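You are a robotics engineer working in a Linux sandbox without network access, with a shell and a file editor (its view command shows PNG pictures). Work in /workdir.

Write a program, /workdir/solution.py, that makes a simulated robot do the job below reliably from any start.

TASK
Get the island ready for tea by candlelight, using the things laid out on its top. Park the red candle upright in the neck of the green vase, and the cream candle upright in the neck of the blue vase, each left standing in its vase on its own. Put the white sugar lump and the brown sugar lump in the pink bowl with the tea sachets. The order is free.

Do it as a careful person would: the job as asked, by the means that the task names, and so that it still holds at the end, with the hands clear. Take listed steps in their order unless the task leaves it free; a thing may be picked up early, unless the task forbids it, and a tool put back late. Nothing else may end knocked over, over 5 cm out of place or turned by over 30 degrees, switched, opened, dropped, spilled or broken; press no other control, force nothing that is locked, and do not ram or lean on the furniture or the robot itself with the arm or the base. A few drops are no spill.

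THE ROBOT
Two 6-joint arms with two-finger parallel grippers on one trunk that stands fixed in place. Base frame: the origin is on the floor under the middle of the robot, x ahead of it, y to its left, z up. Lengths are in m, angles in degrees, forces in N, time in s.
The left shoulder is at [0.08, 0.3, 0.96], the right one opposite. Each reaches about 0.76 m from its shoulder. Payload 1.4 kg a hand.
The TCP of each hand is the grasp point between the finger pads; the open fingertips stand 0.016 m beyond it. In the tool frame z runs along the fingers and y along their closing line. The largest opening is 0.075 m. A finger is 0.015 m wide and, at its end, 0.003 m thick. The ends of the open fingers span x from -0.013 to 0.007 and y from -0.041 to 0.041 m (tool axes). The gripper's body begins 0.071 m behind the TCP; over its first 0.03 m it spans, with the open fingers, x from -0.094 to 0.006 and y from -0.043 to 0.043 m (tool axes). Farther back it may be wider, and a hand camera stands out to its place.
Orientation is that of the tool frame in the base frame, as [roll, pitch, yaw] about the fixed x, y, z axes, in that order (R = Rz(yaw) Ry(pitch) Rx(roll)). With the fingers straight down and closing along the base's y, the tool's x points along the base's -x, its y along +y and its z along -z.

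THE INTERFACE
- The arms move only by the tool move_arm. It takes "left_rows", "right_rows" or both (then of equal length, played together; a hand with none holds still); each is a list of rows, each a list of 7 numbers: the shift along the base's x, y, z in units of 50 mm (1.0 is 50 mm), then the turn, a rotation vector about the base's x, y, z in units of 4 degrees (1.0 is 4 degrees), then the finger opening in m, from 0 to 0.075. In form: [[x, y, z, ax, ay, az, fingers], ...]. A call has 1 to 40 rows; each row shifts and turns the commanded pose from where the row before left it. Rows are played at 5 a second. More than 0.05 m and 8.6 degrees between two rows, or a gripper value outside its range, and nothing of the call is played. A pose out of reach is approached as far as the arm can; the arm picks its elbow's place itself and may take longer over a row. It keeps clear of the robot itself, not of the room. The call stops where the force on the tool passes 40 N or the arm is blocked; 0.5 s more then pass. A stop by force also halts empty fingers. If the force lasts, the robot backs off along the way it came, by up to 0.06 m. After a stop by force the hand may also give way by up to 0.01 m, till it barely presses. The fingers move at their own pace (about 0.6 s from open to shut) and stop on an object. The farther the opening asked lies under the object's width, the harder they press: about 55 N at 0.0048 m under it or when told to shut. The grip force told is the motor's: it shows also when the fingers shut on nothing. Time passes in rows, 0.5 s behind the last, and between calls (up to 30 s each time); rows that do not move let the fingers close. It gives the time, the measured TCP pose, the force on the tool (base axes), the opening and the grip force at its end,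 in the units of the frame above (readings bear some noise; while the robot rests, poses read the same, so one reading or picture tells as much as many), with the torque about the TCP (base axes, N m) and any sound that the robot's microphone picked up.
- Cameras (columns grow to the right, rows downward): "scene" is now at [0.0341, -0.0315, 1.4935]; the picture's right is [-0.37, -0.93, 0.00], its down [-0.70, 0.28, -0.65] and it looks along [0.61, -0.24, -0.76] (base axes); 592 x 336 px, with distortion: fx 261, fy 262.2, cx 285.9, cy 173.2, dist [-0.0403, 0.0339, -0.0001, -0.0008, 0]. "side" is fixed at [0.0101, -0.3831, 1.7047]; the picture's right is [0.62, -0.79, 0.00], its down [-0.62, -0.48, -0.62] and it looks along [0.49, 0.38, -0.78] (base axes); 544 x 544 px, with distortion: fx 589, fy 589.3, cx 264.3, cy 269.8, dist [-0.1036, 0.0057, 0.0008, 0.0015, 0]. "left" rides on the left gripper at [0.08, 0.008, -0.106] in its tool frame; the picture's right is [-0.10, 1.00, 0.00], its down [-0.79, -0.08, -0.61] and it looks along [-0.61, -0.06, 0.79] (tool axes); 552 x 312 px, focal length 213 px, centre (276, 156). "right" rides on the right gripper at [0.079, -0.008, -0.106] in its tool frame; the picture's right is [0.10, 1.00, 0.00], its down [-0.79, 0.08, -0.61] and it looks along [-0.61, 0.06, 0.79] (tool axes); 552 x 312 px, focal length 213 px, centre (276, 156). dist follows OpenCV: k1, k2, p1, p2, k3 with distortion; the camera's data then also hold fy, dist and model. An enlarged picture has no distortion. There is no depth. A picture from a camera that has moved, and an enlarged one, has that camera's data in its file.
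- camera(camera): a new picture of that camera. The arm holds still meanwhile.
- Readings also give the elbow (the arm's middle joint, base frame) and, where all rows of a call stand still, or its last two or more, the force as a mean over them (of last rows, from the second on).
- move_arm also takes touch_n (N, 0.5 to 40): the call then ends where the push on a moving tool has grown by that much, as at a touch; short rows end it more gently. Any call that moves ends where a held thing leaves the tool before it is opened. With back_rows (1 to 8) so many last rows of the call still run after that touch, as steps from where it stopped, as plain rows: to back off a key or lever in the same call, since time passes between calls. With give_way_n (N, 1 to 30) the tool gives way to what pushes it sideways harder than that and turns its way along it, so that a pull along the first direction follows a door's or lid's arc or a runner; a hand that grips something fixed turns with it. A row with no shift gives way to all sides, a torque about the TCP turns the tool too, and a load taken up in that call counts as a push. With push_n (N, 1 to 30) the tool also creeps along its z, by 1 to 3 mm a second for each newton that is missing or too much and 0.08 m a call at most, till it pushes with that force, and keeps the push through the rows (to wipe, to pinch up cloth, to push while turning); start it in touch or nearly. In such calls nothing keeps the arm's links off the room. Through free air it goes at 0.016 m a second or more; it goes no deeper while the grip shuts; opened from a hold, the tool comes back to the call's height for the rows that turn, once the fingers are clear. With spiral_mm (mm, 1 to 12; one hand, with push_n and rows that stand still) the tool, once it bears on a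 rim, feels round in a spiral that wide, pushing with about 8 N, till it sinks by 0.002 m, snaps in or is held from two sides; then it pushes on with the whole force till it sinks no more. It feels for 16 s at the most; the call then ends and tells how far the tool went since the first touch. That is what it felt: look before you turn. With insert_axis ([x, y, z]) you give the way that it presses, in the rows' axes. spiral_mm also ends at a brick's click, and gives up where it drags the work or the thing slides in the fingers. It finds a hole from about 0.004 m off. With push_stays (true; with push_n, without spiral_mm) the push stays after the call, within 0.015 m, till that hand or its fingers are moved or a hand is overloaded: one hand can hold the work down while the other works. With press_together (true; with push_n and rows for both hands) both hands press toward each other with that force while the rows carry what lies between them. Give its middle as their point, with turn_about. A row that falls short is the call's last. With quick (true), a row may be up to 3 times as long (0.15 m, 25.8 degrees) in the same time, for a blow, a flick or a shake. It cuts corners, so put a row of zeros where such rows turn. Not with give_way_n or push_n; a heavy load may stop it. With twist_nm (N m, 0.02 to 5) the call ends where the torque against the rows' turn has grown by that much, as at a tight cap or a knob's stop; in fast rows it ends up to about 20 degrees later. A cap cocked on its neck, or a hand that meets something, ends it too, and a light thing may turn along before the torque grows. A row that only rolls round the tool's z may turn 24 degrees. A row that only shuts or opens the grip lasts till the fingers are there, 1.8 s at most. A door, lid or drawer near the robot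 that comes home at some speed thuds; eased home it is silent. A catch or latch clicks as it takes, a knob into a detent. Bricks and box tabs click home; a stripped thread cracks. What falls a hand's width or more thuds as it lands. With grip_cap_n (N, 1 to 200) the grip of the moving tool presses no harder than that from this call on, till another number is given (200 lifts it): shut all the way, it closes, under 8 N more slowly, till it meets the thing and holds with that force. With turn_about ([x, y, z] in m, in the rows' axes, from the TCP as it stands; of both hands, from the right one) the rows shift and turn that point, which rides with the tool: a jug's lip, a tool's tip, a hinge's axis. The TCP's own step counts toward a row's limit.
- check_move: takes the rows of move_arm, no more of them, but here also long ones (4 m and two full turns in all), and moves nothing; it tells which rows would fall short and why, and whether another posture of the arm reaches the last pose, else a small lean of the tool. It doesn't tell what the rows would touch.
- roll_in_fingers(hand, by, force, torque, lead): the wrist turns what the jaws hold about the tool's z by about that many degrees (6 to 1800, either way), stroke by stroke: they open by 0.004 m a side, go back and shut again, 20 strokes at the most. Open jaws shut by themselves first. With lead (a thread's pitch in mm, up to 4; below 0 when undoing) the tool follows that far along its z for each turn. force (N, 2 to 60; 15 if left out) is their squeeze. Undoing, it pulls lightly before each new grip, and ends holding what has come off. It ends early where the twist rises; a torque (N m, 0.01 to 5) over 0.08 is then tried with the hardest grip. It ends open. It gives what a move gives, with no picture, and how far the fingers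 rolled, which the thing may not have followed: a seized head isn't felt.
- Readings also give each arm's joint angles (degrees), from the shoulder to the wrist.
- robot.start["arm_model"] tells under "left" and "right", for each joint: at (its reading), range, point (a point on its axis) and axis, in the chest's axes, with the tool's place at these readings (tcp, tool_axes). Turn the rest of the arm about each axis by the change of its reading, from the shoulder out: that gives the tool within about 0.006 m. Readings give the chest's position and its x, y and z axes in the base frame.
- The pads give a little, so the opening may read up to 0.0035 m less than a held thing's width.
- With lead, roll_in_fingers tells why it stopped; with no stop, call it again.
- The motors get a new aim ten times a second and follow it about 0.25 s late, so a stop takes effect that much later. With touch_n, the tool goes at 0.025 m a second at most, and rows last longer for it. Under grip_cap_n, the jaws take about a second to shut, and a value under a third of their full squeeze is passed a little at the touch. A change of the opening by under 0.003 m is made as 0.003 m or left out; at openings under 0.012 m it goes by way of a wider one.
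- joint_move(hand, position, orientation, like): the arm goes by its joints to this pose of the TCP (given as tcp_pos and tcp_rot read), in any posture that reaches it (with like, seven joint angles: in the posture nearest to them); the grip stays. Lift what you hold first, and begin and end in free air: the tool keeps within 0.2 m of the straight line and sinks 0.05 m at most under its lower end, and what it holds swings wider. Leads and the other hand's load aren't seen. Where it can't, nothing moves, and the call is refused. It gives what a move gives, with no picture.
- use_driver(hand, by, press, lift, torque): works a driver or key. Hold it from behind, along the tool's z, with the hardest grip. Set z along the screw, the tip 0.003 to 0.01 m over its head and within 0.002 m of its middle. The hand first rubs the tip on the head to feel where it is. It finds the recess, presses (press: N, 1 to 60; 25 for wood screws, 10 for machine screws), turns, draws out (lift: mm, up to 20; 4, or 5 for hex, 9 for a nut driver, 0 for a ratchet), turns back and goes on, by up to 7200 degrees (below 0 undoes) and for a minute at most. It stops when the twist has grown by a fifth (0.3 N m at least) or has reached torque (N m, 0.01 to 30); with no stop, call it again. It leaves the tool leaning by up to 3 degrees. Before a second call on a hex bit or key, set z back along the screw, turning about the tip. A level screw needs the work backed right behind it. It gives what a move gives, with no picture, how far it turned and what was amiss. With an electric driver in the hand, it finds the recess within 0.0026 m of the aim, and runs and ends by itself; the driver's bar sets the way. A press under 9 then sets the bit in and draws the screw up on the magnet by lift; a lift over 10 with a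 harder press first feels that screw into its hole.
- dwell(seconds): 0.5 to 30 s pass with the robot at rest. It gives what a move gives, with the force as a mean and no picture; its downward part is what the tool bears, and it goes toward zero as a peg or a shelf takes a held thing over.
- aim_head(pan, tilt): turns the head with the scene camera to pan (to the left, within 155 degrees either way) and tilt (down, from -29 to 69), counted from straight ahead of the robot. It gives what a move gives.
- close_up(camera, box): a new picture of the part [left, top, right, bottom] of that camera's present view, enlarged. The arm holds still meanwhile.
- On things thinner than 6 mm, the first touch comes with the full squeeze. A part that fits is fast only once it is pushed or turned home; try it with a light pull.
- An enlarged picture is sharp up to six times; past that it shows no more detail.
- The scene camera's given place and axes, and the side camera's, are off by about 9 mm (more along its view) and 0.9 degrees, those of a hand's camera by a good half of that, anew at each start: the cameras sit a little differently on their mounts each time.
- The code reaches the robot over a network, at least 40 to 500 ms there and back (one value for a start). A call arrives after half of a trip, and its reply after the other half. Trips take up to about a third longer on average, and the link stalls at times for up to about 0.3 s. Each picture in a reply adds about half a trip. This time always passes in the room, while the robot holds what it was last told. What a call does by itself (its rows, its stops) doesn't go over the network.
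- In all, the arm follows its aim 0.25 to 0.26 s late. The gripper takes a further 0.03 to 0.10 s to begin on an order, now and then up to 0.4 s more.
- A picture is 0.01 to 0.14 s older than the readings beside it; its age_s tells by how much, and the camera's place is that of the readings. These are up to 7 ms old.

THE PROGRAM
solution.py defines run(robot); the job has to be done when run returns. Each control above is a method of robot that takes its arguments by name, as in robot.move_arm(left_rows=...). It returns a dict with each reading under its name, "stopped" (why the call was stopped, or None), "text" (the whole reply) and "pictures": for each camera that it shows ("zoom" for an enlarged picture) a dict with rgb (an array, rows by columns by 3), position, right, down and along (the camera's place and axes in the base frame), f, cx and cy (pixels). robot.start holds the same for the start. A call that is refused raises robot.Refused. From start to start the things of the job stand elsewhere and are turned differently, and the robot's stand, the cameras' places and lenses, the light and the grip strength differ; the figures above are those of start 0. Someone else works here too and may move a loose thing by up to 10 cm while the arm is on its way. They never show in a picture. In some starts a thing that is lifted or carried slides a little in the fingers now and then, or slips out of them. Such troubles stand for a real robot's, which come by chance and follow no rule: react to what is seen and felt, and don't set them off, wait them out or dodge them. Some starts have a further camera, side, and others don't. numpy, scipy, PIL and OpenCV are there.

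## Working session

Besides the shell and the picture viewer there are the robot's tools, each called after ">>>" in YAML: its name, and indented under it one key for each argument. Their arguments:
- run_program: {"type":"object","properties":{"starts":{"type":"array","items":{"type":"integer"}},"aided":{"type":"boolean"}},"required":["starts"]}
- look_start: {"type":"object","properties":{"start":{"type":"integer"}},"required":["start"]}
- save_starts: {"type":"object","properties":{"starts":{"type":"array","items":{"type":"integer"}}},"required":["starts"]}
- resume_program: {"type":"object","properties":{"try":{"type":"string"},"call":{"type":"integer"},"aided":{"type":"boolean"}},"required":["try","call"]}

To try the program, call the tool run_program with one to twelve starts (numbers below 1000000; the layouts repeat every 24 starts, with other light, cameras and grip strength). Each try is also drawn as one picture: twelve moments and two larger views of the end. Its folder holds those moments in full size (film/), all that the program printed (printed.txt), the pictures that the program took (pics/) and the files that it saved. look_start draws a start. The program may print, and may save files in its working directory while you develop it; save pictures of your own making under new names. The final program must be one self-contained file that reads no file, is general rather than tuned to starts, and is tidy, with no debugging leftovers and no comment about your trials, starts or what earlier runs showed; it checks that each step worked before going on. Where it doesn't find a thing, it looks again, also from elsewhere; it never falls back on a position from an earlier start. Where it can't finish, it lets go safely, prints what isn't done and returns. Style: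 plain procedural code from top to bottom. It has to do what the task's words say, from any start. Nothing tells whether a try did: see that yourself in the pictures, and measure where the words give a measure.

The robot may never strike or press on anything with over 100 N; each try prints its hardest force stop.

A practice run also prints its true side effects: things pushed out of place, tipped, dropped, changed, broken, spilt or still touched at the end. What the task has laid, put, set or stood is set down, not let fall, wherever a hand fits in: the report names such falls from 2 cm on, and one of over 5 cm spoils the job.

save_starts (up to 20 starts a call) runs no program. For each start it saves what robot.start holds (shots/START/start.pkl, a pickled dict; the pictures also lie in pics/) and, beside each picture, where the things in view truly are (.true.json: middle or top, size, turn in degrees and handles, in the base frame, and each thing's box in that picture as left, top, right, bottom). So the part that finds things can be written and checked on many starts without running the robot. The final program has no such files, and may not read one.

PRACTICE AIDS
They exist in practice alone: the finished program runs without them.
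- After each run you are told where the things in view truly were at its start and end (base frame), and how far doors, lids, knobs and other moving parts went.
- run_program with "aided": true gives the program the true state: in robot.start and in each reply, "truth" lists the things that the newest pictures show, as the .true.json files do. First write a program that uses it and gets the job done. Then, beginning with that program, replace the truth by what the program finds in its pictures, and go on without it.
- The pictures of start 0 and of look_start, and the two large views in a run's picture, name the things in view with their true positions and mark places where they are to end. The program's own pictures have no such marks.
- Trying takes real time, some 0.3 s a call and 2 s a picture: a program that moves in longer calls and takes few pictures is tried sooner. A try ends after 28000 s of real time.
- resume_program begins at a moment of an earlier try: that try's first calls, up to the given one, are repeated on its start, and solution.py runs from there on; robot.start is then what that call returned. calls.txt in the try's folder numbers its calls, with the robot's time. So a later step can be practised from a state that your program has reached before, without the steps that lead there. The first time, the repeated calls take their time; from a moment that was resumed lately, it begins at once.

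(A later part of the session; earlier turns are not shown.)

```bash
cd /workdir && md5sum main.py solution.py dev/main_032.py dev/main_026.py && wc -l main.py && ls runs | tail -15
```

```text
beabf9a94eb4c6d9432fe930e17c57b8  main.py
2bfd6d64aca9473fb0020879bde7726f  solution.py
beabf9a94eb4c6d9432fe930e17c57b8  dev/main_032.py
f622aa99919a08747c842fb140c1fc20  dev/main_026.py
1612 main.py
029_start621
030_start621
031_start621
032_start625
032_start626
032_start627
032_start637
032_start638
032_start639
032_start643
032_start644
032_start645
032_start646
032_start667
032_start669
```

```bash
cd /workdir && sed -n 1,520p main.py
```

```text
"""Stand two candles in their vases and put two sugar lumps in the tea bowl.

The things are found by colour and their known outlines are fitted to the pictures.  The same fits
calibrate the cameras and the arms' joints, so that all motion is planned on true poses.  A thing
that no hand can take straight to its goal is first laid down where one can.
"""
from types import SimpleNamespace

import cv2
import numpy as np
from scipy.spatial.transform import Rotation

DEG = np.pi / 180
UP = np.array([0.0, 0.0, 1.0])
HANDS = ("left", "right")
OTHER = {"left": "right", "right": "left"}
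SIDE = {"left": 1, "right": -1}
GOALS = {"white lump": "pink bowl", "brown lump": "pink bowl",
         "red candle": "green vase", "cream candle": "blue vase"}
THINGS = ("blue vase", "green vase", "pink bowl", "red candle", "cream candle", "white lump", "brown lump")


class Setback(Exception):
    """A step did not work out; the robot has to look again and plan anew."""


# ---------------------------------------------------------------- the arms

UPPER_ARM, FOREARM, ELBOW_BEND, WRIST = 0.264, 0.2522, 13.76 * DEG, 0.0738
KNUCKLE_TO_TCP = np.array([0.0436, 0.0, 0.1666])
LOWEST = np.array([-140, -88, 17, -88, -84, -118]) * DEG
HIGHEST = np.array([140, 118, 175, 88, 84, 118]) * DEG
PARKED = {hand: np.array([70 * SIDE[hand], -15, 75, 75, 0, 0]) * DEG for hand in HANDS}
OPEN = 0.075
PADS = np.array([-0.001, 0.0, 0.01])
LENS = {hand: np.array([0.0794, 0.0078 * SIDE[hand], -0.1068]) for hand in HANDS}


def unit(v):
    return v / np.linalg.norm(v, axis=-1, keepdims=True)


def apply(R, v):
    return (R @ np.asarray(v)[..., None])[..., 0]


def inverse(R):
    return np.swapaxes(R, -1, -2)


def compose(outer, inner):
    """Poses are pairs of a place and a rotation."""
    return outer[0] + apply(outer[1], inner[0]), outer[1] @ inner[1]


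def reverse(pose):
    return -apply(inverse(pose[1]), pose[0]), inverse(pose[1])


def turn(axis, angle):
    """Rotations about the x, y or z axis (0, 1, 2)."""
    angle = np.asarray(angle, float)
    R = np.zeros(angle.shape + (3, 3))
    i, j = (axis + 1) % 3, (axis + 2) % 3
    R[..., axis, axis] = 1
    R[..., i, i] = R[..., j, j] = np.cos(angle)
    R[..., j, i], R[..., i, j] = np.sin(angle), -np.sin(angle)
    return R


def spin(rotvec):
    return Rotation.from_rotvec(np.reshape(rotvec, (-1, 3))).as_matrix().reshape(np.shape(rotvec) + (3,))


def angle_between(R, other):
    return Rotation.from_matrix(R @ inverse(other)).magnitude()


def frame(z, x):
    """The rotation whose z axis is z and whose x axis is as near to x as can be."""
    z, x = np.broadcast_arrays(unit(z), x)
    y = unit(np.cross(z, x))
    return np.stack([np.cross(y, z), y, z], -1)


def heading(angle):
    return turn(2, angle)[..., 0]


LENS_AXES = {hand: frame(np.array([-0.6087, -0.06 * SIDE[hand], 0.7911]), np.array([-0.098 * SIDE[hand], 0.9952, 0]))
             for hand in HANDS}


def shoulder(hand):
    return np.array([0.06, 0.3 * SIDE[hand], 0.96])


def chain(hand, q):
    """Forward kinematics: where the joints and the tool are for joint angles q."""
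    plane = turn(2, q[..., 0])
    root = shoulder(hand) + 0.02 * plane[..., 0]
    elbow = root + UPPER_ARM * (plane @ turn(1, q[..., 1]))[..., 2]
    wrist = elbow + FOREARM * (plane @ turn(1, q[..., 1] + q[..., 2] - ELBOW_BEND))[..., 2]
    link = plane @ turn(1, q[..., 1:4].sum(-1))
    knuckle = wrist + WRIST * link[..., 2]
    R = link @ turn(0, q[..., 4]) @ turn(2, q[..., 5])
    return SimpleNamespace(root=root, elbow=elbow, wrist=wrist, knuckle=knuckle, link=link,
                           forearm=plane @ turn(1, q[..., 1] + q[..., 2]), p=knuckle + R @ KNUCKLE_TO_TCP, R=R)


def solve(hand, p, R):
    """Inverse kinematics.  A pose too far away gives an overstretched elbow, which lies outside LOWEST."""
    knuckle = p - R @ KNUCKLE_TO_TCP - shoulder(hand)
    swing = np.arctan2(knuckle[..., 1], knuckle[..., 0])
    local = turn(2, -swing) @ R
    pitch = np.arctan2(local[..., 0, 2], local[..., 2, 2])
    out = np.hypot(knuckle[..., 0], knuckle[..., 1]) - 0.02 - WRIST * np.sin(pitch)
    high = knuckle[..., 2] - WRIST * np.cos(pitch)
    cosine = (out ** 2 + high ** 2 - UPPER_ARM ** 2 - FOREARM ** 2) / (2 * UPPER_ARM * FOREARM)
    bend = np.arccos(np.clip(cosine, -1, 1)) - np.clip(cosine - 1, 0, 2)
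    lift = np.arctan2(out, high) - np.arctan2(FOREARM * np.sin(bend), UPPER_ARM + FOREARM * np.cos(bend))
    wrist = (pitch - lift - bend - ELBOW_BEND + np.pi) % (2 * np.pi) - np.pi
    return np.stack([swing, lift, bend + ELBOW_BEND, wrist, -np.arcsin(np.clip(local[..., 1, 2], -1, 1)),
                     np.arctan2(local[..., 1, 0], local[..., 1, 1])], -1)


def finger_balls():
    """Balls (x, y, z, radius) that fill the finger on the tool's +y side, y counted from its pad."""
    balls = []
    for z, back, thick in [(0.0145, -0.006, 0.003), (0.005, -0.013, 0.004), (-0.006, -0.022, 0.006),
                           (-0.018, -0.031, 0.009), (-0.031, -0.044, 0.013), (-0.044, -0.061, 0.018),
                           (-0.058, -0.094, 0.022)]:
        front, r = 0.007 - 0.04 * z, thick / 2
        balls += [(x, r, z, r) for x in np.linspace(back + r, front - r, 2 + int((front - back) / 0.028))]
    return np.array(balls)


FINGER = finger_balls()
PALM = np.array([(x, y, -0.079, 0.017) for x in (-0.08, -0.044, -0.008) for y in (-0.032, 0, 0.032)]
                + [(-0.0436, 0, z, 0.032) for z in (-0.105, -0.14)] + [(-0.08, 0, -0.1, 0.018)]
                + [(x, 0, -0.117, 0.01) for x in (0.0, 0.02, 0.04, 0.06)])
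HAND_CORNERS = np.array([(-0.105, 0, -0.05), (-0.005, 0, 0.016), (0.006, 0, 0.016), (0.11, 0, -0.105)])


def arm_balls(hand, q, width):
    """Balls that cover the hand and the forearm, fingers first: centres (..., n, 3) and radii (n)."""
    arm = chain(hand, q)
    finger = FINGER + [0, width / 2, 0, 0]
    tool = np.vstack([finger, finger * [1, -1, 1, 1], PALM, [0.088, 0.009 * SIDE[hand], -0.117, 0.02]])
    link = np.array([(0, 0, 0, 0.04), (-0.06, 0, 0, 0.038), (-0.045, 0, -0.045, 0.036), (0, 0, -WRIST, 0.044)])
    forearm = np.array([(0, 0, -back, 0.04) for back in (0.05, 0.1, 0.15, 0.2)] + [(0.04, 0, -0.245, 0.065)])
    parts = [(arm.p, arm.R, tool), (arm.knuckle, arm.link, link), (arm.wrist, arm.forearm, forearm)]
    return (np.concatenate([p[..., None, :] + balls[:, :3] @ inverse(R) for p, R, balls in parts], -2),
            np.concatenate([balls[:, 3] for _, _, balls in parts]))


# ---------------------------------------------------------------- the things

TABLE = 0.91
VASE_PROFILE = np.array([(0, 0.03), (0.0485, 0.045), (0.113, 0.0227), (0.161, 0.0296)])
VASE_FLOOR, NECK, VASE_RIM = 0.004, 0.113, 0.161
BOWL_RADIUS, BOWL_RIM, SACHET_TOP, TRAY_TOP = 0.084, 0.0725, 0.054, 0.016
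CANDLE_FOOT, CANDLE_TAPER, CANDLE_TIP = -0.1065, 0.077, 0.108
THICKNESS = {"candle": 0.02, "lump": 0.016}
RESTING = {"vase": 0.0, "bowl": 0.0, "candle": 0.01, "lump": 0.007}


def lathe(profile):
    """Points on a body of revolution about z, from its (height, radius) pairs."""
    ring = heading(np.linspace(0, 2 * np.pi, 48, endpoint=False))
    return np.concatenate([radius * ring + height * UP for height, radius in profile])


# Each shape is a list of convex pieces.  A candle's x axis runs from its foot to its wick.
SHAPES = {"vase": [lathe(VASE_PROFILE[:3]), lathe(VASE_PROFILE[2:])],
          "bowl": [lathe([(0.039, 0.067), (BOWL_RIM, BOWL_RADIUS)])],
          "candle": [lathe([(CANDLE_FOOT, 0.01), (CANDLE_TAPER, 0.01), (CANDLE_TIP, 0.005)])[:, [2, 0, 1]]],
          "lump": [np.array([(x, y, z) for x in (-1, 1) for y in (-1, 1) for z in (-1, 1)]) * [0.0076, 0.0076, 0.0068]]}
LOAD_BALLS = {"candle": np.array([(x, 0, 0, 0.011) for x in np.linspace(-0.1, 0.105, 11)]),
              "lump": np.array([(0, 0, 0, 0.01)])}
FINGER_SECTIONS = [(0.016, -0.005, 0.006, 0.0024), (-0.012, -0.026, 0.007, 0.0066)]
FINGERTIP = np.array([(x, y, z) for z, back, front, thick in FINGER_SECTIONS
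                      for x in (back, front) for y in (0, thick)])


def kind(name):
    return name.split()[1]


def shape_of(w, name):
    if kind(name) == "fingers":
        tip = FINGERTIP + [0, w.width[name.split()[0]] / 2, 0]
        return [tip, tip * [1, -1, 1]]
    return SHAPES[kind(name)]


def segment_gap(P, a, b):
    along = np.clip((P - a) @ (b - a) / ((b - a) @ (b - a)), 0, 1)
    return np.linalg.norm(P - a - along[..., None] * (b - a), axis=-1)


def column_gap(beside, above):
    return np.hypot(np.maximum(beside, 0), np.maximum(above, 0)) + np.minimum(np.maximum(beside, above), 0)


def gap_to(w, name, P):
    """Distance from points P to the surface of a thing; the bowl counts with its sachets and its tray."""
    p, R = thing_pose(w, name)
    if kind(name) == "lump":
        return np.linalg.norm(P - p, axis=-1) - 0.011
    if kind(name) == "candle":
        return segment_gap(P, p - 0.099 * R[:, 0], p + 0.105 * R[:, 0]) - 0.01
    r, h = np.hypot(P[..., 0] - p[0], P[..., 1] - p[1]), P[..., 2] - p[2]
    if kind(name) == "vase":
        return column_gap(r - np.interp(h, *VASE_PROFILE.T), h - VASE_RIM)
    wall = segment_gap(np.stack([r, h], -1), np.array([0.066, 0.04]), np.array([BOWL_RADIUS - 0.002, BOWL_RIM - 0.002]))
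    sachets, tray = column_gap(r - 0.06, h - SACHET_TOP), column_gap(r - 0.125, h - TRAY_TOP)
    return np.minimum(wall - 0.002, np.minimum(sachets, tray))


# ---------------------------------------------------------------- what the robot believes
# One Gaussian holds it all, six numbers a slot: the errors of the cameras' mounts, the joints' fixed
# offsets and their play, and the pose of each thing (in the tool's frame while it is held).

SLOT = {name: slice(6 * k, 6 * k + 6) for k, name in enumerate(
    ["scene mount"] + [f"{hand} {part}" for hand in HANDS for part in ("mount", "offset", "play")] + list(THINGS))}
PLAY = 0.35 * DEG


def new_world(robot):
    size = 6 * len(SLOT)
    w = SimpleNamespace(robot=robot, x=np.zeros(size), cov=np.zeros((size, size)), turned={}, holder={}, read={},
                        width={}, grip=dict.fromkeys(HANDS, OPEN), wood={}, head=None, room=None, last_seen={},
                        placed=set(), sought=set(), picks=dict.fromkeys(GOALS, 0), trail=[], bowl_before=None,
                        deliveries=0, random=np.random.default_rng(0))
    reset_slot(w, "scene mount", 0, [0.008, 0.008, 0.016] + [0.8 * DEG] * 3)
    for hand in HANDS:
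        reset_slot(w, hand + " mount", 0, [0.004, 0.004, 0.01] + [0.5 * DEG] * 3)
        reset_slot(w, hand + " offset", 0, np.array([1.5, 1.2, 1.5, 2.5, 2.5, 2.5]) * DEG)
        reset_slot(w, hand + " play", 0, [PLAY] * 6)
    take_readings(w, robot.start)
    w.aim = dict(w.read)
    return w


def reset_slot(w, name, mean, spread):
    slot = SLOT[name]
    w.x[slot] = mean
    w.cov[slot, :] = w.cov[:, slot] = 0
    w.cov[slot, slot] = np.diag(np.square(spread))


def loosen(w, name, spread):
    w.cov[SLOT[name], SLOT[name]] += np.diag(np.square(spread))


def loosen_load(w, name, amount=1.0):
    """A held thing may slide between the pads, and swing about them."""
    swing = 6 * DEG * amount * np.r_[np.cross([0, 1, 0], own_pose(w, name)[0] - PADS), 0, 1, 0]
    w.cov[SLOT[name], SLOT[name]] += np.outer(swing, swing)
    loosen(w, name, amount * np.array([0.005, 0.0003, 0.003, 0.6 * DEG, 0, 0.6 * DEG]))


def believe(w, name, p, R, spread, holder=None):
    reset_slot(w, name, np.r_[p, 0, 0, 0], spread)
    w.turned[name], w.holder[name] = R, holder


def believe_on_table(w, name, xy, yaw, spread, yaw_spread):
    turnable = kind(name) in THICKNESS
    believe(w, name, [xy[0], xy[1], TABLE + RESTING[kind(name)]], turn(2, yaw),
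            [spread, spread, 0.0003, 0, 0, yaw_spread * turnable])


def forget(w, name):
    del w.turned[name], w.holder[name]
    w.placed.discard(name)


def lose(w, name):
    """Give up a thing's place, and that of what has been put in it."""
    for lost in [name] + [other for other in w.placed if GOALS[other] == name]:
        w.last_seen[lost] = place_of(w, lost)
        w.sought.discard(lost)
        forget(w, lost)


def set_joint_reading(w, hand, q):
    """Take a new joint reading; the farther the arm has moved, the less is known of its play and its load."""
    moved = np.linalg.norm(q - w.read.get(hand, q))
    slot, keep = SLOT[hand + " play"], np.exp(-moved / 0.6)
    w.x[slot] *= keep
    w.cov[slot, :] *= keep
    w.cov[:, slot] *= keep
    loosen(w, hand + " play", [PLAY * np.sqrt(1 - keep ** 2)] * 6)
    if load_of(w, hand):
        loosen_load(w, load_of(w, hand), 0.5 * np.sqrt(1 - keep))
    w.read[hand] = q


def take_readings(w, reply):
    for hand in HANDS:
        R = Rotation.from_euler("xyz", reply[hand + "_tcp_rot"], degrees=True).as_matrix()
        set_joint_reading(w, hand, solve(hand, np.array(reply[hand + "_tcp_pos"]), R))
        w.width[hand] = reply[hand + "_gripper_width"]


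def load_of(w, hand):
    return next((name for name, holder in w.holder.items() if holder == hand), None)


def joint_error(w, hand, x=None):
    x = w.x if x is None else x
    return x[..., SLOT[hand + " offset"]] + x[..., SLOT[hand + " play"]]


def joints(w, hand, x=None):
    return w.read[hand] + joint_error(w, hand, x)


def tool_pose(w, hand, x=None):
    arm = chain(hand, joints(w, hand, x))
    return arm.p, arm.R


def own_pose(w, name, x=None):
    """A thing's pose in the frame that carries it: the base's, or the tool's while it is held."""
    slot = (w.x if x is None else x)[..., SLOT[name]]
    return slot[..., :3].copy(), spin(slot[..., 3:]) @ w.turned[name]


def thing_pose(w, name, x=None):
    if kind(name) == "fingers":
        return tool_pose(w, name.split()[0], x)
    return compose(tool_pose(w, w.holder[name], x), own_pose(w, name, x)) if w.holder[name] else own_pose(w, name, x)


def place_of(w, name):
    return thing_pose(w, name)[0]


def work_middle(w):
    places = [place_of(w, name) for name in w.turned if kind(name) == "vase"]
    return np.mean(places, 0) if places else np.array([0.55, 0, TABLE])


def points_of(w, name):
    p, R = thing_pose(w, name)
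    return p + np.concatenate(shape_of(w, name)) @ R.T


def camera_pose(w, view, x=None):
    if view.camera == "scene":
        at, axes = view.at, view.axes
    else:
        arm = chain(view.camera, joints(w, view.camera, x))
        at, axes = arm.p + arm.R @ LENS[view.camera], arm.R @ LENS_AXES[view.camera]
    mount = (w.x if x is None else x)[..., SLOT[view.camera + " mount"]]
    return at + apply(axes, mount[..., :3]), axes @ spin(mount[..., 3:])


# ---------------------------------------------------------------- pictures

USUAL_WOOD = np.array([0.19, -0.07, 4.85])


def tones_of(rgb):
    """Log red/green, log blue/green and log brightness."""
    logs = np.log(cv2.GaussianBlur(rgb.astype(np.float32), (0, 0), 0.8) + 8)
    return np.stack([logs[..., 0] - logs[..., 1], logs[..., 2] - logs[..., 1], logs.mean(-1)], -1)


def ramp(value, zero, one):
    return np.clip((value - zero) / (one - zero), 0, 1)


def likeness(tones, colour):
    """How much pixels look like a colour, from 0 to 1; their tones are counted from those of the table top."""
    a, b, light = tones[..., 0], tones[..., 1], tones[..., 2]
    if colour == "red":
        return ramp(a, 0.2, 0.45) * ramp(a + b, 0.1, 0.3)
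    if colour == "blue":
        return ramp(a, -0.15, -0.3) * ramp(b - a, 0.45, 0.6) * ramp(b, 0.15, 0.26)
    if colour == "green":
        return ramp(a, -0.19, -0.27) * ramp(b + 0.5 * a, 0.06, -0.02)
    if colour == "pink":
        glaze = ramp(a + 2 * b, 0.06, 0.14) * ramp(b, 0, 0.06) * ramp(light, -0.7, -0.4) * ramp(a, -0.21, -0.15)
        return np.maximum(glaze, ramp(a, 0.45, 0.6))
    if colour == "brown":
        return ramp(b + 0.3 * a, -0.09, -0.19) * ramp(a, -0.05, 0.05)
    if colour == "wood":
        return ramp(a + b, -0.075, -0.02) * ramp(abs(a), 0.17, 0.11) * ramp(light, -1.1, -0.8)
    if colour == "black":
        return ramp(light, -0.55, -0.95) * ramp(a, 0.2, 0.05)
    return ramp(a, -0.04, -0.1) * ramp(a, -0.33, -0.26) * ramp(b, 0.26, 0.18) * ramp(light, -0.15, 0.25)


def colour_of(name):
    return "black" if kind(name) == "fingers" else name.split()[0]


def view_of(camera, picture):
    return SimpleNamespace(camera=camera, at=np.array(picture["position"]), f=picture["f"],
                           axes=frame(np.array(picture["along"]), np.array(picture["right"])),
                           centre=np.array([picture["cx"], picture["cy"]]), size=np.array(picture["rgb"].shape[1::-1]))


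def project(w, view, P, x=None):
    at, axes = camera_pose(w, view, x)
    local = (P - at[..., None, :]) @ axes
    return view.centre + view.f * local[..., :2] / np.maximum(local[..., 2:], 0.01)


def unproject(w, view, pixels, height):
    """Where the rays through some pixels meet a level plane; far away for rays that point upward."""
    at, axes = camera_pose(w, view)
    rays = np.concatenate([(pixels - view.centre) / view.f, np.ones(pixels.shape[:-1] + (1,))], -1) @ axes.T
    return at + rays * (height - at[2]) / np.minimum(rays[..., 2:], -1e-3)


def in_view(view, pixels, border=4):
    return ((pixels > border) & (pixels < view.size - 1 - border)).all(-1)


def sample(image, pixels):
    flat = pixels.reshape(len(pixels), -1, 2).astype(np.float32)
    values = cv2.remap(image, flat[..., 0], flat[..., 1], cv2.INTER_LINEAR, borderMode=cv2.BORDER_REPLICATE)
    return values.reshape(pixels.shape[:-1] + image.shape[2:])


def wide_view(w, camera):
    return w.head if camera == "scene" else view_of(camera, w.robot.start["pictures"][camera])


def take_picture(w, camera, points=None, margin=8):
    """A picture of all that the camera sees, or enlarged to the given points and a margin in pixels."""
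    wide = wide_view(w, camera)
    low, high = np.zeros(2), wide.size
    if points is not None:
        pixels = np.clip(project(w, wide, points), 0, wide.size)
        half = wide.size * np.clip(((np.ptp(pixels, axis=0) / 2 + margin) / wide.size).max(), 1 / 12, 1 / 2)
        middle = np.clip((pixels.min(0) + pixels.max(0)) / 2, half, wide.size - half)
        low, high = middle - half, middle + half
    box = [int(round(v)) for v in (*low, *high)]
    picture = w.robot.close_up(camera=camera, box=box)["pictures"]["zoom"]
    view = view_of(camera, picture)
    if camera != "scene":
        R = view.axes @ LENS_AXES[camera].T
        set_joint_reading(w, camera, solve(camera, view.at - R @ LENS[camera], R))
    tones = tones_of(picture["rgb"])
    view.tones = (tones - wood_tones(w, view, tones)).astype(np.float32)
    return view


def wood_tones(w, view, tones):
    """The table top's tones in this camera, which stand in for a white balance."""
    pixels = np.stack(np.meshgrid(np.arange(0, view.size[0], 4), np.arange(0, view.size[1], 4)), -1).reshape(-1, 2)
    spots, found = unproject(w, view, pixels, TABLE), tones[pixels[:, 1], pixels[:, 0]]
    last = w.wood.get(view.camera, USUAL_WOOD)
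    change = found - last
    woody = (abs(change[:, :2]) < 0.11).all(1) & (abs(change[:, 2]) < 0.7) & (abs(change[:, 0] + change[:, 1]) < 0.12)
    woody &= np.linalg.norm(spots - work_middle(w), axis=1) < 0.22 if w.room is None else room_at(w, spots) > 0.02
    if woody.mean() > 0.02:
        w.wood[view.camera] = np.median(found[woody], 0)
    return w.wood.get(view.camera, USUAL_WOOD)


def aim_head(w, pan, tilt):
    take_readings(w, w.robot.aim_head(pan=float(pan), tilt=float(tilt)))
    w.head = view_of("scene", w.robot.camera(camera="scene")["pictures"]["scene"])


MAP_ORIGIN, MAP_STEP, MAP_CELLS = np.array([0.1, -1.0]), 0.005, (200, 400)


def silhouettes(w, view):
    """The pixels that the known things take up."""
    mask = np.zeros(view.size[::-1], np.uint8)
    for name in w.turned:
        p, R = thing_pose(w, name)
        for piece in shape_of(w, name):
            pixels = project(w, view, p + piece @ R.T)
            if abs(pixels).max() < 3000:
                cv2.fillConvexPoly(mask, cv2.convexHull(pixels.round().astype(np.int32)), 1)
    return cv2.dilate(mask, np.ones((5, 5), np.uint8)) > 0


def map_table(w):
    """Map how far each spot of the wooden top lies from its edge, the hob, the tray and anything unknown."""
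    view = take_picture(w, "scene")
    cells = np.stack(np.meshgrid(*map(np.arange, MAP_CELLS), indexing="ij"), -1)
    pixels = project(w, view, np.concatenate([MAP_ORIGIN + MAP_STEP * cells, np.full(MAP_CELLS + (1,), TABLE)], -1))
    wood = likeness(sample(view.tones, pixels), "wood") * in_view(view, pixels)
    wood = (cv2.GaussianBlur(wood.astype(np.float32), (0, 0), 1.5) > 0.5).astype(np.uint8)
    shaded = sample(silhouettes(w, view).astype(np.uint8), pixels)
    disc = cv2.getStructuringElement(cv2.MORPH_ELLIPSE, (11, 11))
    bare = cv2.morphologyEx(cv2.morphologyEx(wood | shaded, cv2.MORPH_CLOSE, disc), cv2.MORPH_OPEN, disc)
    _, labels, stats, _ = cv2.connectedComponentsWithStats(bare)
    bare = (labels == 1 + stats[1:, cv2.CC_STAT_AREA].argmax()).astype(np.uint8)
    bare &= cv2.fillConvexPoly(np.zeros_like(bare), cv2.convexHull(cv2.findNonZero(bare & wood)), 1)
    w.room = cv2.distanceTransform(np.pad(bare, 1), cv2.DIST_L2, 5)[1:-1, 1:-1] * MAP_STEP


def room_at(w, P):
    cell = np.clip(np.round((P[..., :2] - MAP_ORIGIN) / MAP_STEP), 0, np.array(MAP_CELLS) - 1).astype(int)
    return w.room[cell[..., 0], cell[..., 1]]


# ---------------------------------------------------------------- fitting outlines to pictures

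def in_front(piece, depth):
    """A convex piece without its part that lies next to the lens or behind it."""
    kept = depth > 0.025
    share = (0.025 - depth[~kept, None]) / (depth[kept] - depth[~kept, None])
    cuts = piece[~kept, None] + share[..., None] * (piece[kept] - piece[~kept, None])
    return np.vstack([piece[kept], cuts.reshape(-1, 3)]) if kept.any() else piece


def outline(w, view, name, x):
    """Points along the part of a thing's outline that is in the picture: where they are on the thing,
```

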